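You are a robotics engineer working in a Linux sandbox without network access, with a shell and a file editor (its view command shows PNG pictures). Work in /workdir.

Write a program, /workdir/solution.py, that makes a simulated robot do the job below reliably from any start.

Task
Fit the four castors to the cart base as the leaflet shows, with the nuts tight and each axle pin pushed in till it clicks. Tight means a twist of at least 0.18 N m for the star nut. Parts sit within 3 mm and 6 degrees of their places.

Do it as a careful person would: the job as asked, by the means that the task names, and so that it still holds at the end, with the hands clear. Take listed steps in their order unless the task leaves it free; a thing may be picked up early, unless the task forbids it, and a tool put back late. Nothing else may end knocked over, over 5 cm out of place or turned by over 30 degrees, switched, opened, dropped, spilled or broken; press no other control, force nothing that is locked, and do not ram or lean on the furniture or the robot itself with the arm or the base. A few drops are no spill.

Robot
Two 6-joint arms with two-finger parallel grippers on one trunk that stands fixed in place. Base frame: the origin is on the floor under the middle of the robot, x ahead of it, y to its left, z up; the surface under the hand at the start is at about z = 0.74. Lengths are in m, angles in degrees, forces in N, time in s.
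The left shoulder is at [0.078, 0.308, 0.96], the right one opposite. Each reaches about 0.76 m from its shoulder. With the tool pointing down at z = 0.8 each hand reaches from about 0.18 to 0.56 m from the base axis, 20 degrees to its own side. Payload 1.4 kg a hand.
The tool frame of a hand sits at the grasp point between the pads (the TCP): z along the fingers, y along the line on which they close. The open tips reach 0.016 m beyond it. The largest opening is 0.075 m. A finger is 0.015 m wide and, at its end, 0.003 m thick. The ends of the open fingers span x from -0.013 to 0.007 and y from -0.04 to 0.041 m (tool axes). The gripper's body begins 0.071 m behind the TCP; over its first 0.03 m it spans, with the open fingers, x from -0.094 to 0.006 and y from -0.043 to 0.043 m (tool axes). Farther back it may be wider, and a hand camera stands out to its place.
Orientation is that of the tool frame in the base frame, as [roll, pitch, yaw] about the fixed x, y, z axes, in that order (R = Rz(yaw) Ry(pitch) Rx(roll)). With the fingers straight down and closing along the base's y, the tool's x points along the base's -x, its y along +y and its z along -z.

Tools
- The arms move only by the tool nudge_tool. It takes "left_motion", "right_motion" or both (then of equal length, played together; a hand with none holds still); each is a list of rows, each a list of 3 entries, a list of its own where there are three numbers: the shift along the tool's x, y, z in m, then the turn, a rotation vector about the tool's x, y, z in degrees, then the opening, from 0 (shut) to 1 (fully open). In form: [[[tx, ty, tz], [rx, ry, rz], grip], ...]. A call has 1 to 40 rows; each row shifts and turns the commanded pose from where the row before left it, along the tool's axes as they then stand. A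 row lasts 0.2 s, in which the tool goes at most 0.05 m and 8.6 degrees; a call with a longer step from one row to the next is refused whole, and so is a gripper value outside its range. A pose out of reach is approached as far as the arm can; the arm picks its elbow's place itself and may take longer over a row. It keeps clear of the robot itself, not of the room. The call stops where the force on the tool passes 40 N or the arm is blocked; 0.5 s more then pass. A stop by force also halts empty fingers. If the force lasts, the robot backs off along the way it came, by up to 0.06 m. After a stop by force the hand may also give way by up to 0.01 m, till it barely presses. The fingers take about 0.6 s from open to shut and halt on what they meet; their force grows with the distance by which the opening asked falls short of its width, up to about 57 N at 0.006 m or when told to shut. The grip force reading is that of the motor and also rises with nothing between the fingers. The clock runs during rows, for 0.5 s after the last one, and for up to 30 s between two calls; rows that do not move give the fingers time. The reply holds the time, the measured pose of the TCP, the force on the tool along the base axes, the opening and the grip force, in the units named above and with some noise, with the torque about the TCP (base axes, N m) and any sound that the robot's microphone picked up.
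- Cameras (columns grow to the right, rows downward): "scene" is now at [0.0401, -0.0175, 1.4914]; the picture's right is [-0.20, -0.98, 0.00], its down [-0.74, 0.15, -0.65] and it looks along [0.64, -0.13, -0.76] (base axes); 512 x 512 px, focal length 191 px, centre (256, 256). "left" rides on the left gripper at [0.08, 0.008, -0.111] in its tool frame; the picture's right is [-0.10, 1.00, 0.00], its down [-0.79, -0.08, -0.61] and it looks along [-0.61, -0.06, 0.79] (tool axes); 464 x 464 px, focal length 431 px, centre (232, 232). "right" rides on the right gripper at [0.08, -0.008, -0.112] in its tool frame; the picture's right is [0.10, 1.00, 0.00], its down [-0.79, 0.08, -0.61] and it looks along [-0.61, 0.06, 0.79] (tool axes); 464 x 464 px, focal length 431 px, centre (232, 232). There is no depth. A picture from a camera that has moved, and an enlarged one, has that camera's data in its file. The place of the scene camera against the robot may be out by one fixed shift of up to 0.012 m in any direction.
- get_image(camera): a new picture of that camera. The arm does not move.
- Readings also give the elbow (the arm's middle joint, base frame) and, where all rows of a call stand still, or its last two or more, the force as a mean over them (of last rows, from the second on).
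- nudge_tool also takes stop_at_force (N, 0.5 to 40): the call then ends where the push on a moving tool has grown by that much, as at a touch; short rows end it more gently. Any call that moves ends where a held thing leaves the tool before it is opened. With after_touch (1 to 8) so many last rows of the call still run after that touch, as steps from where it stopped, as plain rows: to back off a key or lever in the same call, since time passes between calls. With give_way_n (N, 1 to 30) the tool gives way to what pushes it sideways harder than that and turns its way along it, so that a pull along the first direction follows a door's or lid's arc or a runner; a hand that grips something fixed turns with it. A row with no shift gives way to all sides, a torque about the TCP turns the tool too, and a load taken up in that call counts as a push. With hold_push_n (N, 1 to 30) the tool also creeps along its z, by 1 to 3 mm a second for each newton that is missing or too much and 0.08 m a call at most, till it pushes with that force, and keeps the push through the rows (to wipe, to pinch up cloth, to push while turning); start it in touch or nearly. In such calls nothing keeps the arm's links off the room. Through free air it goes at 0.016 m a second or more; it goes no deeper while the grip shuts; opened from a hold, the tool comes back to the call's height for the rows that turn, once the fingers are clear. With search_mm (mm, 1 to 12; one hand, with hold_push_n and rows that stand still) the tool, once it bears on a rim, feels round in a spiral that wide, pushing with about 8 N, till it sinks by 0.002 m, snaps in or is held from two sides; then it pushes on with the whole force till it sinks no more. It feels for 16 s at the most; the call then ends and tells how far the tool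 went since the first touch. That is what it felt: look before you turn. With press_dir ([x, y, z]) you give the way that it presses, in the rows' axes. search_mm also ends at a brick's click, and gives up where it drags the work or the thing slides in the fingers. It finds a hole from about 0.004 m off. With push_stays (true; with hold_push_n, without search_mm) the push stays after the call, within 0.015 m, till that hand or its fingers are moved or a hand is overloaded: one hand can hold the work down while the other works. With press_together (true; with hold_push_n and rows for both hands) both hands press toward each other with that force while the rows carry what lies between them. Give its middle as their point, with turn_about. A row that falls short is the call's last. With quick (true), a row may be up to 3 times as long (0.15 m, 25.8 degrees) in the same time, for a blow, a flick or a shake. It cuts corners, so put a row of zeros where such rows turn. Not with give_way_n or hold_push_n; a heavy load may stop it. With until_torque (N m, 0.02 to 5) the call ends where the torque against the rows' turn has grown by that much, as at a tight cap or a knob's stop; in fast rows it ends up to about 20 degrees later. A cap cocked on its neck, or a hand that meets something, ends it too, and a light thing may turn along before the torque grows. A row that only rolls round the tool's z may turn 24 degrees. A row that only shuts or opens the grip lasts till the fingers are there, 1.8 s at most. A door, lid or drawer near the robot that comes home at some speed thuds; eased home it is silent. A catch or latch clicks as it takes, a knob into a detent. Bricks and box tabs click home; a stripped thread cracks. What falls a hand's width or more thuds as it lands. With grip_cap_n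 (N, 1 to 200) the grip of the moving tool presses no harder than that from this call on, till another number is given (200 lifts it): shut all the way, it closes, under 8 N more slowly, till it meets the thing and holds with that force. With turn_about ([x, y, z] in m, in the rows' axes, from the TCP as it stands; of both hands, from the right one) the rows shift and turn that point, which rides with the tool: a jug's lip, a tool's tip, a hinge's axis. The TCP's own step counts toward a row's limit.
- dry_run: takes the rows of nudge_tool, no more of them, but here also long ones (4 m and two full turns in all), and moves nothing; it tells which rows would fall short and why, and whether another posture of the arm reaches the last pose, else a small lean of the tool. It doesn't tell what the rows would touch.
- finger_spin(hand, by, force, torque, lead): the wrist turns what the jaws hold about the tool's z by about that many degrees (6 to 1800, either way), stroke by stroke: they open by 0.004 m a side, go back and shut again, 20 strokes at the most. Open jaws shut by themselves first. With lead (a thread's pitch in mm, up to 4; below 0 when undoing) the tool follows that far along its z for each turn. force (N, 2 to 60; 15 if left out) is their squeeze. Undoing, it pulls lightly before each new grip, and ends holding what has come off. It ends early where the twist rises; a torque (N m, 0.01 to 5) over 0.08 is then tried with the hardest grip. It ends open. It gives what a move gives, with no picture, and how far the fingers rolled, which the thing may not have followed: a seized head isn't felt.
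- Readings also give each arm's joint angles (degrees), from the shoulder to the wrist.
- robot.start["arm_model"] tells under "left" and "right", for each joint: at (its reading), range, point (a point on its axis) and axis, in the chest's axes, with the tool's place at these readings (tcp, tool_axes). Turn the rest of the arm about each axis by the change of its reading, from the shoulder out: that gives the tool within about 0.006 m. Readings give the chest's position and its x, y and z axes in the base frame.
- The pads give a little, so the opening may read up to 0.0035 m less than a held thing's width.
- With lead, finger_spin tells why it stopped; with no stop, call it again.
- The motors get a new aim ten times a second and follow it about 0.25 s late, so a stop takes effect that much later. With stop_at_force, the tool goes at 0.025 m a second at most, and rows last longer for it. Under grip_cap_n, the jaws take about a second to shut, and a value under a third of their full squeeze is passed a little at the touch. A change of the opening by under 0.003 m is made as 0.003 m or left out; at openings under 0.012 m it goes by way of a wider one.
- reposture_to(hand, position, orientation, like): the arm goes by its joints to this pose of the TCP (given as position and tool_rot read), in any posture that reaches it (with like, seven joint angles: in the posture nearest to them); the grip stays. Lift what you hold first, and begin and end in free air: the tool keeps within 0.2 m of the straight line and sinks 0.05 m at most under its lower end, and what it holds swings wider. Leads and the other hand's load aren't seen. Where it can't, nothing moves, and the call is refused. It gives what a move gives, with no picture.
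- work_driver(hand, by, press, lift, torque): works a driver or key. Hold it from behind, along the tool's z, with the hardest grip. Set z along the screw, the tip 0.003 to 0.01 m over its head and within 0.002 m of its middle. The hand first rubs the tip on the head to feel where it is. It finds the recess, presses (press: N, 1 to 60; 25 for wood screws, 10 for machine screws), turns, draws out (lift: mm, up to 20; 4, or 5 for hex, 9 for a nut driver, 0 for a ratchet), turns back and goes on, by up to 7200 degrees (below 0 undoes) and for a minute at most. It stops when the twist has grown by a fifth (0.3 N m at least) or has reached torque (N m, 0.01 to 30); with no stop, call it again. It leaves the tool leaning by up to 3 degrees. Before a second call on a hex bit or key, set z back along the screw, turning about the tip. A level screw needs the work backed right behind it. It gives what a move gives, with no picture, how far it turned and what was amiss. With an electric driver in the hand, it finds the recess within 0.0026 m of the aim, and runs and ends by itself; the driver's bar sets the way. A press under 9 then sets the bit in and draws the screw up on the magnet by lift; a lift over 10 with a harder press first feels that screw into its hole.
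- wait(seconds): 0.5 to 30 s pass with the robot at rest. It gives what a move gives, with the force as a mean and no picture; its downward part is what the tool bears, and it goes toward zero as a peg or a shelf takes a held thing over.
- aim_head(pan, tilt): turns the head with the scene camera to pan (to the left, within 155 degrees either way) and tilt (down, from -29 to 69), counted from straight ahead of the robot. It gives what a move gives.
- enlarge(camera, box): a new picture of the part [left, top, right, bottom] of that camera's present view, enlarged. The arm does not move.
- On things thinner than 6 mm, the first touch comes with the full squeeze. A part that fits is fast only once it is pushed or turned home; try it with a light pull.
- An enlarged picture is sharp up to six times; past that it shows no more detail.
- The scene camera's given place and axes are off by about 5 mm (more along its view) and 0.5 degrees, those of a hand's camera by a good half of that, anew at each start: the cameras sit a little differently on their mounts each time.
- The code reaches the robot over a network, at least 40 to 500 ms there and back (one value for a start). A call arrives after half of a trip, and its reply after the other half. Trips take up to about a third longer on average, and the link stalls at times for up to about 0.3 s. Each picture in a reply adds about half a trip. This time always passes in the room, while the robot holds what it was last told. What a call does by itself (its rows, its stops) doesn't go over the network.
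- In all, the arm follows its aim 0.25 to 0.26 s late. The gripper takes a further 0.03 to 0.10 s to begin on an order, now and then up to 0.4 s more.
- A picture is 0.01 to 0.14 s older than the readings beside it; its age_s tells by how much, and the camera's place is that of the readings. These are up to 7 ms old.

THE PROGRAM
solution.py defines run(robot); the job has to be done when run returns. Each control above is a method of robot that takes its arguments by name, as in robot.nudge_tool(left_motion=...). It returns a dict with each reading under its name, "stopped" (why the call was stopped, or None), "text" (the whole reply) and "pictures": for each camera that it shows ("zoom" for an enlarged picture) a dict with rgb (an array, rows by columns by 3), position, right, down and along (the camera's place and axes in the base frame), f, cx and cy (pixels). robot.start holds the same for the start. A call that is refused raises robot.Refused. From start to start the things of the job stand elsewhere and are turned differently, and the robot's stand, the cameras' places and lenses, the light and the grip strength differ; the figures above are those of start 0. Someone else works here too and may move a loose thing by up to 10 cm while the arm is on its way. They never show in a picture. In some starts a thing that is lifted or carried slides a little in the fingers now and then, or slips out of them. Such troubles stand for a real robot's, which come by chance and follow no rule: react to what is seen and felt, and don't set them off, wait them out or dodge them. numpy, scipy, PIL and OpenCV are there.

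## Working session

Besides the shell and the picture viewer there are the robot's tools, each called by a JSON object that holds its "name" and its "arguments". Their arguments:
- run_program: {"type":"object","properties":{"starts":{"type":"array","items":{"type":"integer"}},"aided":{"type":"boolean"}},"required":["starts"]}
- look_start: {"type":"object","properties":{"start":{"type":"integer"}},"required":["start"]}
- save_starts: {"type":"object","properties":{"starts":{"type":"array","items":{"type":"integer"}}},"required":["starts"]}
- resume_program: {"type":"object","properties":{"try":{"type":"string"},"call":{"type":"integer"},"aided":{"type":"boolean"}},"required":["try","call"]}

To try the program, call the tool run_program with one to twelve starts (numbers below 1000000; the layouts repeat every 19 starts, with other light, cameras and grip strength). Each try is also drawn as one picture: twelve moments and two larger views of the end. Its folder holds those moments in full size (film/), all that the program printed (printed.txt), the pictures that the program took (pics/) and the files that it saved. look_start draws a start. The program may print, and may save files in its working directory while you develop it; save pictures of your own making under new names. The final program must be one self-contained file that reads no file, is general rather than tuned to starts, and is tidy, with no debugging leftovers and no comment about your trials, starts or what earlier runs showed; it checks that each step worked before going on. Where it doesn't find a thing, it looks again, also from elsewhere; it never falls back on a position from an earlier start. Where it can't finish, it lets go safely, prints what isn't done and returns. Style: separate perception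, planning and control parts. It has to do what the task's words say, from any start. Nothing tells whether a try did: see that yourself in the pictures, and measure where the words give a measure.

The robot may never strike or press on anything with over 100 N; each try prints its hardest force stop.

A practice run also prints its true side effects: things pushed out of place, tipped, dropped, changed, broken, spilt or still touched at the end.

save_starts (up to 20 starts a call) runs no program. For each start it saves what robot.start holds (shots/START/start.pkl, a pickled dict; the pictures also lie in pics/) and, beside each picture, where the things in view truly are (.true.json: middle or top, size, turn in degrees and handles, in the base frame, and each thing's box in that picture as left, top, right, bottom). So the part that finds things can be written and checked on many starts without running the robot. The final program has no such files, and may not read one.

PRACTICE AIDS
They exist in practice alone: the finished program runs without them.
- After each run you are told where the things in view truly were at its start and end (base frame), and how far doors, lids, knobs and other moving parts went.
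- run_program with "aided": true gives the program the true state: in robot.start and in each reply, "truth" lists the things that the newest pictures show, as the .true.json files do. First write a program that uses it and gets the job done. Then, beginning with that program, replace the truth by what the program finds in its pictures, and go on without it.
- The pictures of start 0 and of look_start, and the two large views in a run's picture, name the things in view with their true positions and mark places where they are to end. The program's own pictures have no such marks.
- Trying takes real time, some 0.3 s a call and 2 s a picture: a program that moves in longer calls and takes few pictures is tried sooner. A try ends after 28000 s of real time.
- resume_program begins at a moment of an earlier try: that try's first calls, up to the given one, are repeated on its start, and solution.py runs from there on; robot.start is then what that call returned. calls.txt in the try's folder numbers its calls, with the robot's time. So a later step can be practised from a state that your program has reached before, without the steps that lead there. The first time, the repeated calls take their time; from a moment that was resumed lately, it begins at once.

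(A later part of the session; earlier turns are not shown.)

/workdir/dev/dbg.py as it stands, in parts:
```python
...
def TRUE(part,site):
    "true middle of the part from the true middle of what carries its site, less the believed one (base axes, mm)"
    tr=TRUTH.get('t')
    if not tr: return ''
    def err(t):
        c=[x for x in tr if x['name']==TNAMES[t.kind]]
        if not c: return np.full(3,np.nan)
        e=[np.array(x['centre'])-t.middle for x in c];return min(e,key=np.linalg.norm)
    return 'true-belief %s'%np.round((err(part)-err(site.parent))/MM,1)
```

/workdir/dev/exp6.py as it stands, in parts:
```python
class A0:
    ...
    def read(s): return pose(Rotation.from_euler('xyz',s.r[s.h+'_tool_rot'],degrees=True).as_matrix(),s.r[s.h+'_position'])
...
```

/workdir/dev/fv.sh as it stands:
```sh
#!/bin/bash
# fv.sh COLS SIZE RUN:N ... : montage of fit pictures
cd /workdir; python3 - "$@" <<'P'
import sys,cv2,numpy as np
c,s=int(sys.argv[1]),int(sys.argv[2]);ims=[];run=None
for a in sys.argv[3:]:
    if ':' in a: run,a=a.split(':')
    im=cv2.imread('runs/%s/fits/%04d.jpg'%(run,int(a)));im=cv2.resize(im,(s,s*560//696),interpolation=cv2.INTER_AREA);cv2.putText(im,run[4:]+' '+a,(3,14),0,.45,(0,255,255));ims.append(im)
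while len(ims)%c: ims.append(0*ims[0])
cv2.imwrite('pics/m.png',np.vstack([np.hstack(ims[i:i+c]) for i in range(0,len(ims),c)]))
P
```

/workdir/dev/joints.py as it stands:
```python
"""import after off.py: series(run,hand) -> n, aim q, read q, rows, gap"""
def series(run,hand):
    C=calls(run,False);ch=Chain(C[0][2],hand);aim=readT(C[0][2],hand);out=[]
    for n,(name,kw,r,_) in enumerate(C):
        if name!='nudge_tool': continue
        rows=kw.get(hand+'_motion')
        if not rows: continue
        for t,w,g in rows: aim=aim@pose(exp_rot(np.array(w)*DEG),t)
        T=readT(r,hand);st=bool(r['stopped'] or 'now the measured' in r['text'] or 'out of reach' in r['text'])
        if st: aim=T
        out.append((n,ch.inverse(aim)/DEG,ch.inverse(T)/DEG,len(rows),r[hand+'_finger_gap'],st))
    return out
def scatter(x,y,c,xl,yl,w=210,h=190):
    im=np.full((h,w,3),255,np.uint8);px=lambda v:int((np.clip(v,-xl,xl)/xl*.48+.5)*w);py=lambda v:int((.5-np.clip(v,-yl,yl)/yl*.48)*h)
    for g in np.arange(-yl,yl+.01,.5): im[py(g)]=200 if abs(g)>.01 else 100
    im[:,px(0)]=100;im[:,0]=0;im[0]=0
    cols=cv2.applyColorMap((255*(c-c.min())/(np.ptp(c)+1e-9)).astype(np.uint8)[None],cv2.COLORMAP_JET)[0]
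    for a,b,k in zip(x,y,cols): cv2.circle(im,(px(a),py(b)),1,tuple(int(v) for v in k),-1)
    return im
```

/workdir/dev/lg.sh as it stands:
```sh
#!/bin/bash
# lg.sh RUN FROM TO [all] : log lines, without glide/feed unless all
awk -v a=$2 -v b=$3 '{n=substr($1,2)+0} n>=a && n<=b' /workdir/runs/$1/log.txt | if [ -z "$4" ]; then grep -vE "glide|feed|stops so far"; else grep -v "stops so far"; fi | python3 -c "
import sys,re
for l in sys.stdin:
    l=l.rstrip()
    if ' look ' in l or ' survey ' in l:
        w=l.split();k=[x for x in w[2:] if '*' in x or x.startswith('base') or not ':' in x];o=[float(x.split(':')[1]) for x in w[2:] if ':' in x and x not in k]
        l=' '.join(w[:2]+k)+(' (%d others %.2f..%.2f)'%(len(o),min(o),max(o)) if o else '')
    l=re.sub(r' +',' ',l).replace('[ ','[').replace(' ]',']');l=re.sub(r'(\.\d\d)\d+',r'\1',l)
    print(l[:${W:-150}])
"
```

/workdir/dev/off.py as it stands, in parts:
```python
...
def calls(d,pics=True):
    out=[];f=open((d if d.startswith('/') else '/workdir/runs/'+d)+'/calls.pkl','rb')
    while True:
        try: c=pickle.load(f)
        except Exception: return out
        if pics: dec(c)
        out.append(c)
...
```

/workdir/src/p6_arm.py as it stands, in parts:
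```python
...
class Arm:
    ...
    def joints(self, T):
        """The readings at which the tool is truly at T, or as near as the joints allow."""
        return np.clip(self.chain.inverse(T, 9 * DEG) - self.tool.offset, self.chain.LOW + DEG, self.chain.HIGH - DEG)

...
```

{"name": "run_program", "arguments": {"starts": [6,10,18,19,22,24], "aided": true}}

```text
start 6: the program ran to its end; ended at 1062 s after 1093 calls; force stops 0; side effects: none; picture: runs/020_start6/film.png
truly, at the start (base frame, m): cart base middle [0.545, -0.08, 0.773], turned -90.0 degrees; bumper pad middle [0.392, 0.298, 0.753], turned -90.0 degrees; castor fork middle [0.392, 0.16, 0.771], turned -90.0 degrees; castor wheel middle [0.392, -0.301, 0.776], turned -90.0 degrees; bumper pad middle [0.474, 0.298, 0.753], turned -90.0 degrees; castor fork middle [0.474, 0.16, 0.771], turned -90.0 degrees; castor wheel middle [0.474, -0.301, 0.776], turned -90.0 degrees; bumper pad middle [0.556, 0.298, 0.753], turned -90.0 degrees; castor fork middle [0.556, 0.16, 0.771], turned -90.0 degrees; castor wheel middle [0.556, -0.301, 0.776], turned -90.0 degrees; bumper pad middle [0.67, 0.305, 0.753], turned 94.0 degrees; castor fork middle [0.638, 0.16, 0.771], turned -90.0 degrees; castor wheel middle [0.638, -0.301, 0.776], turned -90.0 degrees; star nut middle [0.384, -0.428, 0.757], turned 66.0 degrees; axle pin middle [0.397, -0.385, 0.763], turned -90.0 degrees; star nut middle [0.455, -0.42, 0.757], turned 12.0 degrees
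truly, at the end (base frame, m): cart base middle [0.431, -0.095, 0.773], turned -90.0 degrees; bumper pad middle [0.509, -0.192, 0.779], turned 90.0 degrees; castor fork middle [0.51, -0.197, 0.805], turned 90.0 degrees; castor wheel middle [0.51, -0.222, 0.817], turned -89.0 degrees; bumper pad middle [0.474, 0.298, 0.753], turned -90.0 degrees; castor fork middle [0.473, 0.16, 0.771], turned -90.0 degrees; castor wheel middle [0.473, -0.3, 0.776], turned -90.0 degrees; bumper pad middle [0.556, 0.298, 0.753], turned -90.0 degrees; castor fork middle [0.555, 0.16, 0.771], turned -90.0 degrees; castor wheel middle [0.555, -0.3, 0.776], turned -90.0 degrees; bumper pad middle [0.67, 0.305, 0.753], turned 94.0 degrees; castor fork middle [0.637, 0.16, 0.771], turned -90.0 degrees; castor wheel middle [0.637, -0.3, 0.776], turned -90.0 degrees; star nut middle [0.383, -0.428, 0.757], turned 66.0 degrees; star nut middle [0.454, -0.42, 0.757], turned 12.0 degrees; star nut middle [0.45, -0.555, 0.748], turned 138.0 degrees
pad:+--- fork:+--- nut:---- wheel:+--- pin:+--- [] 1093 calls 1843 s

start 10: the program ran to its end; ended at 1010 s after 685 calls; force stops 0; side effects: none; picture: runs/020_start10/film.png
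truly, at the start (base frame, m): cart base middle [0.545, 0.07, 0.773], turned -90.0 degrees; bumper pad middle [0.392, 0.448, 0.753], turned -90.0 degrees; castor fork middle [0.392, 0.31, 0.771], turned -90.0 degrees; castor wheel middle [0.392, -0.151, 0.776], turned -90.0 degrees; bumper pad middle [0.474, 0.448, 0.753], turned -90.0 degrees; castor fork middle [0.474, 0.31, 0.771], turned -90.0 degrees; castor wheel middle [0.474, -0.151, 0.776], turned -90.0 degrees; bumper pad middle [0.556, 0.448, 0.753], turned -90.0 degrees; castor fork middle [0.556, 0.31, 0.771], turned -90.0 degrees; castor wheel middle [0.556, -0.151, 0.776], turned -90.0 degrees; bumper pad middle [0.684, 0.438, 0.753], turned -14.0 degrees; castor fork middle [0.638, 0.31, 0.771], turned -90.0 degrees; castor wheel middle [0.638, -0.151, 0.776], turned -90.0 degrees; star nut middle [0.476, -0.381, 0.749], turned -150.0 degrees; axle pin middle [0.397, -0.235, 0.763], turned -90.0 degrees; star nut middle [0.521, -0.288, 0.757], turned -46.0 degrees
truly, at the end (base frame, m): cart base middle [0.428, 0.036, 0.773], turned -89.0 degrees; bumper pad middle [0.507, -0.06, 0.779], turned 91.0 degrees; castor fork middle [0.395, -0.314, 0.771], turned 115.0 degrees; castor wheel middle [0.405, -0.337, 0.783], turned -65.0 degrees; bumper pad middle [0.474, 0.448, 0.753], turned -90.0 degrees; castor fork middle [0.474, 0.31, 0.771], turned -90.0 degrees; castor wheel middle [0.451, -0.152, 0.766], turned -90.0 degrees; bumper pad middle [0.556, 0.448, 0.753], turned -90.0 degrees; castor fork middle [0.556, 0.31, 0.771], turned -90.0 degrees; castor wheel middle [0.556, -0.151, 0.776], turned -90.0 degrees; bumper pad middle [0.684, 0.438, 0.753], turned -14.0 degrees; castor fork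 middle [0.638, 0.31, 0.771], turned -90.0 degrees; castor wheel middle [0.638, -0.151, 0.776], turned -90.0 degrees; star nut middle [0.476, -0.381, 0.749], turned -150.0 degrees; axle pin middle [0.445, -0.319, 0.756], turned 91.0 degrees; star nut middle [0.521, -0.288, 0.757], turned -46.0 degrees
pad:+--- fork:+--- nut:---- wheel:+--- pin:---- ['pin@680 the pin is no longer where it was'] 685 calls 1284 s

start 18: the program ran to its end; ended at 460 s after 362 calls; force stops 0; side effects: none; picture: runs/020_start18/film.png
truly, at the start (base frame, m): cart base middle [0.544, 0.019, 0.773], turned -90.0 degrees; bumper pad middle [0.359, 0.408, 0.753], turned 172.0 degrees; castor fork middle [0.391, 0.259, 0.771], turned -90.0 degrees; castor wheel middle [0.392, -0.202, 0.776], turned -90.0 degrees; bumper pad middle [0.472, 0.397, 0.753], turned -90.0 degrees; castor fork middle [0.473, 0.259, 0.771], turned -90.0 degrees; castor wheel middle [0.474, -0.202, 0.776], turned -90.0 degrees; bumper pad middle [0.554, 0.397, 0.753], turned -90.0 degrees; castor fork middle [0.555, 0.259, 0.771], turned -90.0 degrees; castor wheel middle [0.556, -0.201, 0.776], turned -90.0 degrees; bumper pad middle [0.664, 0.414, 0.753], turned 50.0 degrees; castor fork middle [0.637, 0.259, 0.771], turned -90.0 degrees; castor wheel middle [0.638, -0.201, 0.776], turned -90.0 degrees; star nut middle [0.51, -0.404, 0.757], turned -6.0 degrees; axle pin middle [0.397, -0.286, 0.763], turned -90.0 degrees; star nut middle [0.331, -0.317, 0.751], turned 130.0 degrees
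truly, at the end (base frame, m): cart base middle [0.428, 0.013, 0.773], turned -88.0 degrees; bumper pad middle [0.51, -0.081, 0.779], turned 92.0 degrees; castor fork middle [0.51, -0.087, 0.805], turned 92.0 degrees; castor wheel middle [0.51, -0.112, 0.817], turned -88.0 degrees; bumper pad middle [0.472, 0.397, 0.753], turned -90.0 degrees; castor fork middle [0.472, 0.259, 0.771], turned -90.0 degrees; castor wheel middle [0.474, -0.202, 0.776], turned -90.0 degrees; bumper pad middle [0.554, 0.397, 0.753], turned -90.0 degrees; castor fork middle [0.554, 0.259, 0.771], turned -90.0 degrees; castor wheel middle [0.556, -0.201, 0.776], turned -90.0 degrees; bumper pad middle [0.664, 0.413, 0.753], turned 50.0 degrees; castor fork middle [0.636, 0.259, 0.771], turned -90.0 degrees; castor wheel middle [0.638, -0.201, 0.776], turned -90.0 degrees; star nut middle [0.51, -0.404, 0.757], turned -6.0 degrees; star nut middle [0.331, -0.317, 0.751], turned 131.0 degrees; axle pin middle [0.479, -0.287, 0.763], turned -88.0 degrees
pad:+--- fork:+--- nut:---- wheel:+--- pin:+--- [] 362 calls 751 s

start 19: the program ran to its end; ended at 1667 s after 1191 calls; force stops 0; side effects: cb pin2 is still touched; picture: runs/020_start19/film.png
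truly, at the start (base frame, m): cart base middle [0.545, -0.08, 0.773], turned -90.0 degrees; bumper pad middle [0.37, 0.287, 0.753], turned 104.0 degrees; castor fork middle [0.392, 0.16, 0.771], turned -90.0 degrees; castor wheel middle [0.392, -0.301, 0.776], turned -90.0 degrees; bumper pad middle [0.474, 0.298, 0.753], turned -90.0 degrees; castor fork middle [0.474, 0.16, 0.771], turned -90.0 degrees; castor wheel middle [0.474, -0.301, 0.776], turned -90.0 degrees; bumper pad middle [0.556, 0.298, 0.753], turned -90.0 degrees; castor fork middle [0.556, 0.16, 0.771], turned -90.0 degrees; castor wheel middle [0.556, -0.301, 0.776], turned -90.0 degrees; bumper pad middle [0.638, 0.298, 0.753], turned -90.0 degrees; castor fork middle [0.638, 0.16, 0.771], turned -90.0 degrees; castor wheel middle [0.638, -0.301, 0.776], turned -90.0 degrees; star nut middle [0.465, -0.471, 0.757], turned 172.0 degrees; axle pin middle [0.397, -0.385, 0.763], turned -90.0 degrees; star nut middle [0.539, -0.462, 0.757], turned 37.0 degrees
truly, at the end (base frame, m): cart base middle [0.418, -0.102, 0.773], turned -92.0 degrees; bumper pad middle [0.492, -0.201, 0.779], turned 88.0 degrees; castor fork middle [0.39, 0.16, 0.771], turned -90.0 degrees; castor wheel middle [0.511, -0.228, 0.817], turned -73.0 degrees; bumper pad middle [0.473, 0.298, 0.753], turned -90.0 degrees; castor fork middle [0.504, -0.204, 0.805], turned 107.0 degrees; castor wheel middle [0.472, -0.301, 0.776], turned -90.0 degrees; bumper pad middle [0.555, 0.298, 0.753], turned -90.0 degrees; castor fork middle [0.554, 0.16, 0.771], turned -90.0 degrees; castor wheel middle [0.554, -0.301, 0.776], turned -90.0 degrees; bumper pad middle [0.637, 0.298, 0.753], turned -90.0 degrees; castor fork middle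 [0.636, 0.16, 0.771], turned -90.0 degrees; castor wheel middle [0.636, -0.301, 0.776], turned -90.0 degrees; star nut middle [0.463, -0.471, 0.757], turned 172.0 degrees; star nut middle [0.537, -0.462, 0.757], turned 37.0 degrees; star nut middle [0.557, -0.548, 0.748], turned 150.0 degrees
  try: job.persist(job.advance,site)
         ~~~~~~~~~~~^^^^^^^^^^^^^^^^^^
  File "solution.py", line 2164, in persist
    raise Trouble(reason)
<run_path>.Trouble: the pin is no longer where it was

pad:+--- fork:+--- nut:---- wheel:+--- pin:---- ['pin@1191 the pin is no longer where it was'] 1191 calls 3140 s

start 22: the program ran to its end; ended at 1530 s after 1597 calls; force stops 0; side effects: cb pin0 is still touched; picture: runs/020_start22/film.png
truly, at the start (base frame, m): cart base middle [0.543, -0.077, 0.773], turned -89.0 degrees; bumper pad middle [0.385, 0.299, 0.753], turned -89.0 degrees; castor fork middle [0.387, 0.161, 0.771], turned -89.0 degrees; castor wheel middle [0.394, -0.3, 0.776], turned -89.0 degrees; bumper pad middle [0.467, 0.3, 0.753], turned -89.0 degrees; castor fork middle [0.469, 0.162, 0.771], turned -89.0 degrees; castor wheel middle [0.476, -0.298, 0.776], turned -89.0 degrees; bumper pad middle [0.549, 0.301, 0.753], turned -89.0 degrees; castor fork middle [0.551, 0.163, 0.771], turned -89.0 degrees; castor wheel middle [0.558, -0.297, 0.776], turned -89.0 degrees; bumper pad middle [0.63, 0.303, 0.753], turned -89.0 degrees; castor fork middle [0.633, 0.165, 0.771], turned -89.0 degrees; castor wheel middle [0.64, -0.296, 0.776], turned -89.0 degrees; star nut middle [0.556, -0.459, 0.757], turned 126.0 degrees; axle pin middle [0.4, -0.384, 0.763], turned -89.0 degrees; star nut middle [0.348, -0.307, 0.757], turned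 -46.0 degrees
truly, at the end (base frame, m): cart base middle [0.401, -0.096, 0.773], turned -92.0 degrees; bumper pad middle [0.476, -0.195, 0.779], turned 88.0 degrees; castor fork middle [0.488, -0.198, 0.805], turned 108.0 degrees; castor wheel middle [0.495, -0.222, 0.817], turned -72.0 degrees; bumper pad middle [0.465, 0.3, 0.753], turned -89.0 degrees; castor fork middle [0.466, 0.162, 0.771], turned -89.0 degrees; castor wheel middle [0.473, -0.298, 0.776], turned -89.0 degrees; bumper pad middle [0.547, 0.301, 0.753], turned -89.0 degrees; castor fork middle [0.548, 0.163, 0.771], turned -89.0 degrees; castor wheel middle [0.555, -0.297, 0.776], turned -89.0 degrees; bumper pad middle [0.629, 0.302, 0.753], turned -89.0 degrees; castor fork middle [0.63, 0.164, 0.771], turned -89.0 degrees; castor wheel middle [0.637, -0.296, 0.776], turned -89.0 degrees; axle pin middle [0.443, -0.097, 0.815], turned 126.0 degrees; star nut middle [0.345, -0.307, 0.757], turned -47.0 degrees; axle pin middle [0.479, -0.383, 0.763], turned -87.0 degrees
 try: job.persist(job.advance,site)
         ~~~~~~~~~~~^^^^^^^^^^^^^^^^^^
  File "solution.py", line 2164, in persist
    raise Trouble(reason)
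<run_path>.Trouble: the base is no longer where it was

pad:+--- fork:+--- nut:---- wheel:+--- pin:---- ['pin@1597 the base is no longer where it was'] 1597 calls 3233 s

start 24: the program ran to its end; ended at 459 s after 384 calls; force stops 0; side effects: none; picture: runs/020_start24/film.png
truly, at the start (base frame, m): cart base middle [0.545, -0.03, 0.773], turned -90.0 degrees; bumper pad middle [0.368, 0.331, 0.753], turned -9.0 degrees; castor fork middle [0.392, 0.21, 0.771], turned -90.0 degrees; castor wheel middle [0.392, -0.251, 0.776], turned -90.0 degrees; bumper pad middle [0.474, 0.348, 0.753], turned -90.0 degrees; castor fork middle [0.474, 0.21, 0.771], turned -90.0 degrees; castor wheel middle [0.474, -0.251, 0.776], turned -90.0 degrees; bumper pad middle [0.556, 0.348, 0.753], turned -90.0 degrees; castor fork middle [0.556, 0.21, 0.771], turned -90.0 degrees; castor wheel middle [0.556, -0.251, 0.776], turned -90.0 degrees; bumper pad middle [0.638, 0.348, 0.753], turned -90.0 degrees; castor fork middle [0.638, 0.21, 0.771], turned -90.0 degrees; castor wheel middle [0.638, -0.251, 0.776], turned -90.0 degrees; star nut middle [0.429, -0.451, 0.757], turned -33.0 degrees; axle pin middle [0.397, -0.335, 0.763], turned -90.0 degrees; star nut middle [0.431, -0.51, 0.748], turned -137.0 degrees
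truly, at the end (base frame, m): cart base middle [0.418, -0.017, 0.773], turned -91.0 degrees; bumper pad middle [0.368, 0.331, 0.753], turned -9.0 degrees; castor fork middle [0.495, -0.119, 0.805], turned 89.0 degrees; castor wheel middle [0.494, -0.144, 0.817], turned -91.0 degrees; bumper pad middle [0.494, -0.115, 0.779], turned -91.0 degrees; castor fork middle [0.474, 0.21, 0.771], turned -90.0 degrees; castor wheel middle [0.474, -0.251, 0.776], turned -90.0 degrees; bumper pad middle [0.556, 0.348, 0.753], turned -90.0 degrees; castor fork middle [0.556, 0.21, 0.771], turned -90.0 degrees; castor wheel middle [0.556, -0.251, 0.776], turned -90.0 degrees; bumper pad middle [0.638, 0.348, 0.753], turned -90.0 degrees; castor fork middle [0.638, 0.21, 0.771], turned -90.0 degrees; castor wheel middle [0.638, -0.251, 0.776], turned -90.0 degrees; star nut middle [0.429, -0.451, 0.757], turned -33.0 degrees; star nut middle [0.431, -0.51, 0.748], turned -137.0 degrees; axle pin middle [0.479, -0.336, 0.763], turned -88.0 degrees
pad:+--- fork:+--- nut:---- wheel:+--- pin:+--- [] 384 calls 724 s
```

```bash
cd /workdir; for s in 6 10 18 19 22 24; do echo "--- $s"; awk '/===== pin/{f=1} f' runs/020_start$s/log.txt | grep -E "gate|entered|slid|TROUBLE|unload|held|squeezed" | sed 's/  */ /g; s/\[ /[/g; s/ \]/]/g; s/true-belief/tb/' | cut -c1-100 | head -13; done
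```

```text
--- 6
[371] TROUBLE the fingers did not get hold of the pin
[384] held pin 0.62 gap 12.4 vs grip [0.14 -0.04 0.15 0.18 -3.02 0.5]
[411] held pin 0.53 gap 12.4 vs grip [-0.86 -0.13 -0.03 0.33 1.71 0.91]
[419] slid pin 0.39 -> 0.53 [0.23 0.02 -2.04 -0.88 8.08 -1.79]
[423] gate pin aim 0.0 [-30.07 1.98 -0.67] 0.8 tb [1.8 1. -2.4]
[433] entered pin left 14.8 [-24.79 0.21 5.9] 1.2 tb [1.5 0.8 -2.7]
[446] gate pin aim -1.2 [-30.04 -0.39 -1.79] 0.2 tb [2.2 0.2 -3.1]
[456] entered pin left 15.1 [-25.1 -0.16 4.33] 1.8 tb [2.2 0.5 -3.1]
[469] gate pin aim 1.2 [-29.66 1.2 1.02] 0.3 tb [1.6 0.9 -2.9]
[479] entered pin left 12.4 [-22.39 -0.37 6.67] 0.9 tb [3.1 0.6 -2.5]
[492] gate pin aim 0.0 [-29.91 1.28 -0.35] 0.4 tb [2.4 0.9 -2.6]
[502] entered pin left 14.4 [-24.45 0.43 5.82] 1.1 tb [2. 0.3 -2.6]
[515] gate pin aim -2.4 [-29.14 2.78 -2.25] 0.3 tb [1.4 0.7 -2.7]
--- 10
[234] held pin 0.57 gap 12.4 vs grip [-1. 0. -0.02 0.17 -1.42 0.97]
[261] held pin 0.56 gap 12.2 vs grip [0.7 0.19 -0.24 0.32 0.19 0.87]
[273] gate pin aim 0.0 [-28.61 0.5 -0.06] 0.1 tb [-0.5 -0.3 0.7]
[284] entered pin left -9.0 [-0.98 -0.32 1.71] 0.3 tb [11.1 -2.3 -0.8]
[287] TROUBLE the base is no longer where it was
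[295] held pin 0.29 gap 12.2 vs grip [0.71 0.23 -0.17 0.41 0.16 1.14]
[295] unload 0.6 0 [0.45 -0.32 0.76] [2.16 87.84]
[326] TROUBLE the fingers did not get hold of the pin
[339] TROUBLE the fingers did not get hold of the pin
[352] held pin 0.60 gap 12.4 vs grip [0.95 0.2 -0.09 0.03 -0.48 0.17]
[380] held pin 0.61 gap 12.2 vs grip [0.22 0.18 0.68 -0.4 0.79 -0.69]
[392] gate pin aim 0.0 [-28.71 -1.52 1.07] 0.3 tb [51.3 104.3 -22.3]
[399] entered pin left -2.0 [-8.16 1.68 -0.51] 0.5 tb [72. 105.9 -20.7]
--- 18
[263] held pin 0.50 gap 12.6 vs grip [-2.1 0.12 -1.03 0.04 -1.84 0.23]
[290] held pin 0.55 gap 12.3 vs grip [0.79 0.03 -0.15 0.17 0.55 0.48]
[302] gate pin aim 0.0 [-28.88 0.81 1.36] 0.3 tb [-0.5 0.2 0.6]
[315] entered pin left 1.0 [-10.99 -0.31 4.2] 0.5 tb [4.5 0.4 -2.2]
[327] gate pin aim -1.2 [-42.25 -8.33 0.76] 2.6 tb [-13.6 -1.8 -1.6]
[341] entered pin left 3.2 [-13.26 2.46 2.64] 3.1 tb [2.3 0.9 -3.6]
[355] squeezed gap 45.1 True
--- 19
[280] held pin 0.51 gap 12.5 vs grip [-0.45 -0.12 1.29 0.36 -1.45 2.04]
[307] held pin 0.50 gap 12.3 vs grip [0.74 0.16 -1.08 0.05 0.65 0.26]
[319] gate pin aim 0.0 [-30.34 0.82 -0.25] 0.3 tb [-0.4 -1.1 0.2]
[331] entered pin left -12.2 [2.21 1.24 1.79] 0.3 tb [12.1 -0.7 -0.8]
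[334] slid pin 0.48 -> 0.60 [-0.46 -0.05 0.28 -0.28 3.87 -0.54]
[344] slid pin 0.48 -> 0.56 [0.25 -0.17 -1.61 -0.28 7.48 -0.7]
[344] gate pin aim -1.2 [-38.99 0.4 6.32] 5.8 tb [-6.1 0.8 -7.]
[353] entered pin left 27.7 [-37.74 -0.96 6.95] 0.9 tb [-4.8 1.3 -7.1]
[378] held pin 0.47 gap 12.5 vs grip [0.69 -0.05 -0.19 0.28 -1.44 1.61]
[405] held pin 0.56 gap 12.3 vs grip [0.56 0.13 0.09 0.08 2.75 0.46]
[417] gate pin aim 0.0 [-40.41 -0.06 4.93] 2.6 tb [-102.4 144.2 -31.7]
[426] entered pin left 27.2 [-37.16 -1.73 8.71] 1.7 tb [-98.2 142.6 -35.5]
[439] slid pin 0.48 -> 0.58 [0.86 -0.34 -3.47 -0.66 13.26 -1.93]
--- 22
[257] held pin 0.56 gap 12.6 vs grip [-0.35 -0.06 0.2 0.22 -2.64 1.27]
[284] held pin 0.62 gap 12.3 vs grip [0.14 -0.01 0.49 0.09 1. 0.25]
[296] gate pin aim 0.0 [-29.23 -0.03 0.88] 0.3 tb [-0.9 -0.7 1.4]
[306] entered pin left 2.7 [-12.73 0.51 3.45] 0.8 tb [3.6 -0.8 -2.2]
[315] slid pin 0.40 -> 0.49 [0.67 -0.19 -2.55 -0.42 7.95 -0.71]
[318] gate pin aim -1.2 [-47.63 3.44 9.06] 2.2 tb [-10.4 -2.5 -2.5]
[328] entered pin left 26.8 [-36.83 -2.88 8.22] 1.6 tb [-4.5 -0.6 -6.8]
[341] gate pin aim 1.2 [-37.48 -1.1 8.49] 2.0 tb [-4.1 -0.8 -7.]
[350] entered pin left 26.4 [-36.41 -1.4 9.6] 1.9 tb [-4.1 -0.1 -7.1]
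[359] slid pin 0.17 -> 0.46 [-1.68 -0.99 -5.8 -1.17 28.5 -1.33]
[363] gate pin aim 0.0 [-37.98 1.81 5.16] 0.5 tb [-3.7 -0.9 -10.]
[374] entered pin left 22.8 [-32.78 -1.28 9.55] 1.5 tb [0.6 1.1 -12.1]
[377] TROUBLE the base is no longer where it was
--- 24
[290] held pin 0.56 gap 12.6 vs grip [-0.72 0.1 0.13 0.03 -1.39 0.2]
[317] held pin 0.71 gap 12.2 vs grip [2.09 0.07 1.53 -0.16 0.61 -0.43]
[329] gate pin aim 0.0 [-28.13 1.05 0.29] 0.1 tb [-1.5 -0.2 0.7]
[339] entered pin left -4.2 [-5.77 0.93 1.97] 0.2 tb [7.8 -1.2 -1.]
[352] gate pin aim -1.2 [-34.83 0.81 -0.58] 1.1 tb [-10.2 1.4 -1.3]
[363] entered pin left 4.0 [-13.96 0.42 2.2] 1.3 tb [0.9 -0.6 -0.1]
[377] squeezed gap 44.8 True
```

```bash
cd /workdir && dev/lg.sh 020_start6 420 433 a | grep -v glide; dev/lg.sh 020_start10 273 287 a; dev/lg.sh 020_start22 296 306 a; dev/lg.sh 020_start24 329 339 a;  python3 - <<'E'
exec(open('/workdir/dev/off.py').read());exec(open('/workdir/dev/joints.py').read())
np.set_printoptions(formatter={'float':lambda v:'%5.2f'%v})
for run,a,b in (('020_start6',422,433),('020_start10',272,284)):
    C=calls(run,False)
    for s in series(run,'right'):
        if a<=s[0]<=b: print(s[0],'e',s[1]-s[2],'F',C[s[0]][2]['right_ft_force'],[t['centre'] for t in C[s[0]][2].get('truth') or [] if t['name']=='cart base'])
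E
```

```text
[423] look pin*:0.54 (5 others 0.38..0.76)
[423] gate pin aim 0.0 [-30.07 1.98 -0.67] 0.8 true-belief [1.8 1. -2.4]
[424] push 16.2 left 16.1 [-0. -0.92 1.01 -0.11 0.49 -0.06]
[425] push 12.1 left 14.8 [-0. -1.28 2.42 0.01 -0.22 -0.05]
[426] push 8.1 left 14.0 [-0. -0.98 2.84 0.07 -0.52 -0.09]
[427] push 4.1 left 13.6 [-0. -0.87 2.96 0.22 -0.83 0.01]
[428] push 0.1 left 13.3 [-0. -0.79 2.74 -0.04 -0.92 -0.04]
[429] push -3.9 left 13.0 [-0. -0.59 2.84 0.05 -0.92 0.01]
[430] push -7.9 left 12.6 [-0. -0.11 2.74 -0.05 -0.92 -0.04]
[431] push -11.4 left 12.1 [-0. -0.21 3.25 -0.05 -0.92 -0.04]
[433] look (6 others 0.41..0.79)
[433] entered pin left 14.8 [-24.79 0.21 5.9] 1.2 true-belief [1.5 0.8 -2.7]
[273] look pin*:0.62 base:0.54 (6 others 0.47..0.79)
[273] gate pin aim 0.0 [-28.61 0.5 -0.06] 0.1 true-belief [-0.5 -0.3 0.7]
[274] push 14.6 left 17.4 [-0.01 -0.53 0.32 0.15 -0.46 -0.02]
[275] push 10.6 left 16.3 [-0. -0.02 0.33 0.03 -0.75 -0.05]
[276] push 6.6 left 11.0 [0.02 0.38 -1.55 -0. 0.05 0.01]
[277] push 2.6 left 9.8 [0.01 0.4 -0.66 0.14 -0.46 -0.02]
[278] push -1.4 left 8.6 [0.01 0.62 0.04 0.4 -0.78 -0.01]
[279] push -5.4 left 8.1 [0.01 0.72 0.04 0.4 -0.78 -0.01]
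[280] push -9.4 left 6.4 [-0.01 0.93 1.57 0.49 -0.79 -0.07]
[281] push -13.4 left 3.7 [-0.02 0.93 2.74 0.32 -0.58 0.05]
[282] push -17.4 left -8.3 [0. 1.05 0.83 0.17 1.24 0.43]
[284] look base*:0.00 (7 others 0.03..0.81)
[284] entered pin left -9.0 [-0.98 -0.32 1.71] 0.3 true-belief [11.1 -2.3 -0.8]
[287] look (6 others 0.00..0.80)
[287] TROUBLE the base is no longer where it was
[296] look pin*:0.59 (5 others 0.51..0.80)
[296] gate pin aim 0.0 [-29.23 -0.03 0.88] 0.3 true-belief [-0.9 -0.7 1.4]
[297] push 15.2 left 17.1 [0.02 -0.93 0.85 -0.07 -0.22 -0.15]
[298] push 11.2 left 15.4 [0.02 -0.83 0.79 0.01 -0.52 -0.12]
[299] push 7.2 left 13.2 [0.02 -0.82 0.25 0.02 -0.42 -0.12]
[300] push 3.2 left 9.6 [0.01 -0.81 -0.98 0.04 0.08 -0.11]
[301] push -0.8 left 8.1 [0.02 -0.91 -0.39 0.11 -0.53 -0.08]
[302] push -4.8 left 6.1 [0.01 -0.58 0.95 -0.18 -0.71 -0.09]
[303] push -8.8 left 4.8 [0.02 -0.37 2.22 -0.26 -0.61 -0.13]
[304] push -12.8 left 1.7 [0.02 -0.47 3.68 -0.17 -0.61 -0.09]
[306] look base*:0.10 (8 others 0.00..0.81)
[306] entered pin left 2.7 [-12.73 0.51 3.45] 0.8 true-belief [3.6 -0.8 -2.2]
[329] look pin*:0.59 (5 others 0.43..0.80)
[329] gate pin aim 0.0 [-28.13 1.05 0.29] 0.1 true-belief [-1.5 -0.2 0.7]
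[330] push 14.1 left 16.9 [0. -0.11 0.05 -0.07 -0.37 0.12]
[331] push 10.1 left 15.4 [0. -0. 0.28 -0.07 -0.57 0.02]
[332] push 6.1 left 11.3 [-0. 0.4 -0.48 -0.2 0.14 -0.04]
[333] push 2.1 left 8.6 [-0. 0.28 1.33 -0.11 -0.07 -0.11]
[334] push -1.9 left 6.6 [0. 0.07 1.95 -0.03 -0.27 -0.08]
[335] push -5.9 left 4.5 [0. 0.17 2.36 -0.13 -0.37 -0.01]
[336] push -9.9 left 2.3 [0. 0.16 2.86 -0.04 -0.47 0.02]
[337] push -13.9 left -4.4 [0. -0.36 2.07 -0.25 0.74 0.24]
[339] look base*:0.00 (7 others 0.01..0.82)
[339] entered pin left -4.2 [-5.77 0.93 1.97] 0.2 true-belief [7.8 -1.2 -1.]
422 e [ 0.11 -1.05  0.31 -0.33  0.29  0.33] F [3.3, 0.4, -0.9] [[0.432, -0.095, 0.773]]
424 e [ 0.14 -1.14  0.51 -0.71  0.27  0.27] F [2.1, -0.4, 0.9] [[0.432, -0.095, 0.773]]
425 e [ 0.25 -1.04  0.45 -0.02  0.33  0.38] F [0.7, 0.1, 0.4] [[0.432, -0.095, 0.773]]
426 e [ 0.25 -0.85  0.33  0.86  0.22  0.30] F [4.4, 0.4, -0.7] [[0.432, -0.095, 0.773]]
427 e [ 0.33 -0.66  0.16  1.93  0.29  0.38] F [4.3, 0.5, -0.5] [[0.432, -0.095, 0.773]]
428 e [ 0.26 -0.62  0.28  2.67 -0.14  0.37] F [3.2, 0.1, -0.4] [[0.432, -0.095, 0.773]]
429 e [ 0.31 -0.54  0.44  3.34 -0.14  0.37] F [3.8, 0.4, -0.4] [[0.432, -0.095, 0.773]]
430 e [ 0.25 -0.50  0.63  3.96 -0.41  0.27] F [3.6, -0.9, -0.2] [[0.432, -0.095, 0.773]]
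431 e [ 0.30 -0.38  0.78  4.43 -0.49  0.28] F [4.6, -0.2, 0.6] [[0.432, -0.095, 0.773]]
432 e [ 0.08  0.07 -0.72  0.69 -0.06  0.24] F [-0.4, 0.4, -0.3] [[0.432, -0.095, 0.773]]
272 e [ 0.25 -1.26  0.91 -0.69  0.10  0.28] F [4.1, 1.9, -0.1] [[0.428, 0.036, 0.773]]
274 e [ 0.35 -1.43  1.12 -0.37  0.06  0.42] F [2.8, 0.2, 0.3] [[0.428, 0.036, 0.773]]
275 e [ 0.30 -1.21  0.87  0.49 -0.39  0.36] F [4.5, 2.0, -0.2] [[0.428, 0.036, 0.773]]
276 e [ 0.26 -1.08  0.51  0.56 -0.40  0.20] F [4.3, 1.2, -0.8] [[0.428, 0.036, 0.773]]
277 e [ 0.37 -1.50  1.30  0.45 -0.30  0.33] F [4.9, 1.1, -0.7] [[0.428, 0.036, 0.773]]
278 e [ 0.47 -1.07  0.74  1.54 -0.37  0.31] F [2.6, 0.9, -0.9] [[0.428, 0.036, 0.773]]
279 e [ 0.56 -1.19  1.15  1.84 -0.57  0.33] F [2.4, -0.3, 0.0] [[0.428, 0.036, 0.773]]
280 e [ 0.61 -0.73  0.87  2.44 -0.79  0.20] F [4.5, 0.6, 0.4] [[0.428, 0.036, 0.773]]
281 e [ 0.61 -0.62  1.16  2.26 -1.01  0.29] F [4.0, 0.7, 0.9] [[0.428, 0.036, 0.773]]
282 e [ 0.43 -0.35  0.63  1.03 -0.57  0.25] F [0.7, -0.6, -0.5] [[0.428, 0.036, 0.773]]
283 e [ 0.31 -0.84  0.32 -0.34  0.32  0.34] F [-1.5, 0.4, -1.5] [[0.428, 0.036, 0.773]]
```

```bash
cd /workdir && python3 - <<'E'
exec(open('/workdir/dev/off.py').read())
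for run,ns in (('020_start6',(423,433)),('020_start10',(273,284)),('020_start22',(296,306)),('020_start24',(329,339)),('020_start18',(302,315))):
    C=calls(run,False)
    for n in ns:
        print(run[-7:],n,[(t['name'].split()[-1],t['centre'],t.get('tilt')) for t in C[n][2]['truth'] if t['centre'][2]>.772 and t['name'].split()[-1] in('base','fork','pin','wheel') and (t['centre'][2]>.8 or 'base' in t['name'])])
E
dev/fv.sh 2 450 020_start10:273 284 020_start6:423 433
```

```text
_start6 423 [('base', [0.432, -0.095, 0.773], 0), ('fork', [0.512, -0.197, 0.805], 90), ('wheel', [0.512, -0.222, 0.817], 90), ('pin', [0.551, -0.223, 0.815], 82)]
_start6 433 [('base', [0.432, -0.095, 0.773], 0), ('fork', [0.511, -0.197, 0.805], 90), ('wheel', [0.511, -0.222, 0.817], 90), ('pin', [0.544, -0.222, 0.821], 80)]
start10 273 [('base', [0.428, 0.036, 0.773], 0), ('fork', [0.507, -0.066, 0.805], 90), ('wheel', [0.507, -0.091, 0.817], 90), ('pin', [0.542, -0.092, 0.819], 90)]
start10 284 [('base', [0.428, 0.036, 0.773], 0), ('fork', [0.496, -0.064, 0.807], 82), ('wheel', [0.488, -0.089, 0.819], 101), ('pin', [0.515, -0.091, 0.821], 90)]
start22 296 [('base', [0.41, -0.097, 0.773], 0), ('fork', [0.487, -0.2, 0.805], 90), ('wheel', [0.487, -0.225, 0.817], 90), ('pin', [0.523, -0.225, 0.82], 90)]
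start22 306 [('base', [0.41, -0.097, 0.773], 0), ('fork', [0.482, -0.2, 0.808], 81), ('wheel', [0.479, -0.225, 0.82], 103), ('pin', [0.506, -0.226, 0.822], 89)]
start24 329 [('base', [0.418, -0.016, 0.773], 0), ('fork', [0.494, -0.119, 0.805], 90), ('wheel', [0.493, -0.143, 0.817], 90), ('pin', [0.528, -0.145, 0.819], 90)]
start24 339 [('base', [0.418, -0.016, 0.773], 0), ('fork', [0.485, -0.118, 0.807], 82), ('wheel', [0.478, -0.142, 0.819], 100), ('pin', [0.506, -0.145, 0.821], 90)]
start18 302 [('base', [0.428, 0.014, 0.773], 0), ('fork', [0.51, -0.086, 0.805], 90), ('wheel', [0.511, -0.111, 0.817], 90), ('pin', [0.546, -0.111, 0.82], 90)]
start18 315 [('base', [0.428, 0.014, 0.773], 0), ('fork', [0.505, -0.086, 0.808], 81), ('wheel', [0.503, -0.111, 0.821], 102), ('pin', [0.528, -0.11, 0.823], 90)]
```

View /workdir/pics/m.png

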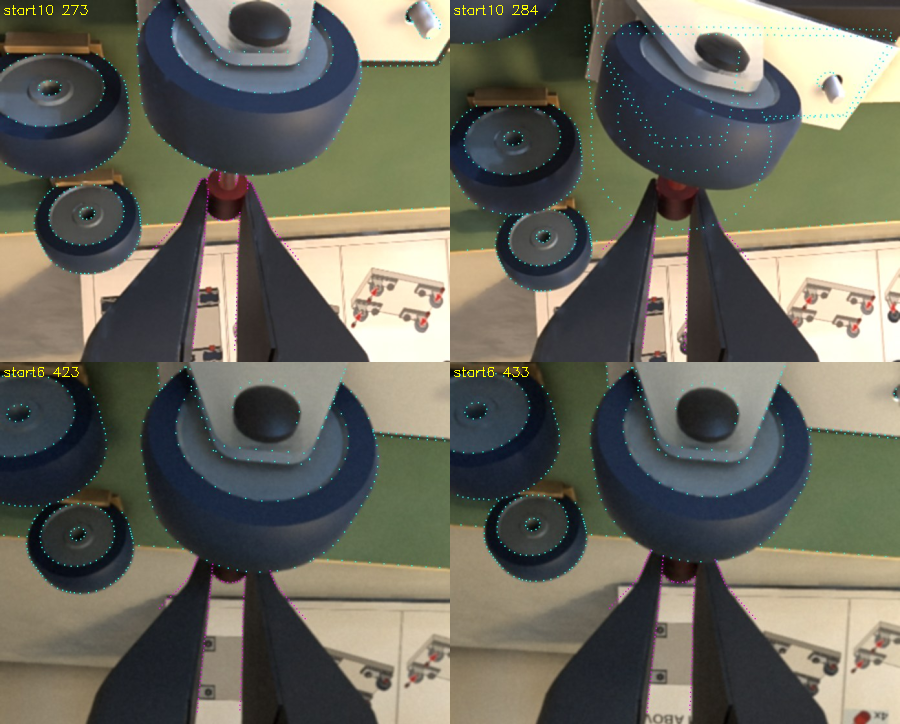

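```bash
cd /workdir && W=130 dev/lg.sh 020_start6 355 384 | head -14;  W=130 dev/lg.sh 020_start10 304 352 | head -24; grep -h TROUBLE runs/020_start*/log.txt | cut -d']' -f2 | sort | uniq -c; grep -h slid runs/020_start*/log.txt | grep -v pin | sed 's/  */ /g'
```

```text
[358] survey base:0.74 lost [] (21 others 0.48..0.85)
[358] ===== pin (1, -1) [0.51 -0.22]
[358] pick pin [0.38 -0.39 0.76] (1, -1) start 0.0 total 7.1 right grip 3 10 165
[360] look pin*:0.62 (9 others 0.30..0.77)
[360] hover change [0.54 0.01 -0.12 0. -0.01 0.56]
[365] look pin*:0.56 (4 others 0.27..0.78)
[369] gripped pin gap 15.7 short 0.1
[371] TROUBLE the fingers did not get hold of the pin
[371] pick pin [0.38 -0.39 0.76] (1, -1) start 0.2 total 7.6 right grip 4 20 165
[373] look base:0.67 pin*:0.61 (11 others 0.26..0.79)
[373] hover change [-0.54 0.31 0.1 -0. 0. -0.25]
[378] look pin*:0.52 (9 others 0.26..0.82)
[382] gripped pin gap 12.4 short 0.3
[384] look pin*:0.62 base:0.65 (8 others 0.33..0.80)
[309] adopt pin 1 0 [0.68 0.55 0.47 0.28 0.38 0.24 0.24]
[309] look pin*:0.55 (7 others 0.32..0.69)
[309] pick pin [0.45 -0.24 0.76] (1, -1) start 0.7 total 1.1 right grip 12 20 0
[311] adopt pin 1 0 [0.69 0.68 0.69 0.4 0.49 0.41 0.4]
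[311] look pin*:0.73 (8 others 0.33..0.72)
[311] hover change [-9.73 -83.7 -6.27 -0. 0.21 -0.28]
[311] pick pin [0.44 -0.32 0.76] (1, -1) start 0.2 total 0.6 right grip 12 20 0
[313] adopt pin 1 0 [0.81 0.63 0.41 0.41 0.25 0.22 0.19]
[313] look pin*:0.82 (8 others 0.35..0.68)
[313] hover change [116.65 87.23 -0.14 -1.32 130.68 -123.67]
[313] pick pin [0.57 -0.24 0.76] (1, -1) start 2.1 total 9.0 right grip 3 10 166
[315] look pin*:0.75 (7 others 0.47..0.73)
[315] hover change [-10.94 -5.43 4.27 -0. 0.08 0.78]
[315] pick pin [0.56 -0.24 0.76] (1, -1) start 0.5 total 7.3 right grip 3 10 35
[317] look pin*:0.73 (7 others 0.56..0.71)
[317] hover change [0.18 -0.11 0.1 0.02 -0.87 -0.02]
[322] look pin*:0.66 (6 others 0.54..0.82)
[324] gripped pin gap 30.4 short 11.9
[326] TROUBLE the fingers did not get hold of the pin
[326] pick pin [0.56 -0.24 0.76] (1, -1) start 0.7 total 7.8 right grip 4 20 166
[328] look pin*:0.70 (7 others 0.46..0.78)
[328] hover change [0.02 -0.05 0. -0. -0.01 0.16]
[333] look pin*:0.61 (7 others 0.40..0.72)
[337] gripped pin gap 15.9 short -2.1
      3  TROUBLE the base is no longer where it was
      5  TROUBLE the fingers did not get hold of the pin
      3  TROUBLE the pin does not sit in its place
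      7  TROUBLE the pin is no longer where it was
[136] slid fork 0.25 -> 0.66 [-0.91 3.83 0.58 -5.54 -0.51 2.79]
```

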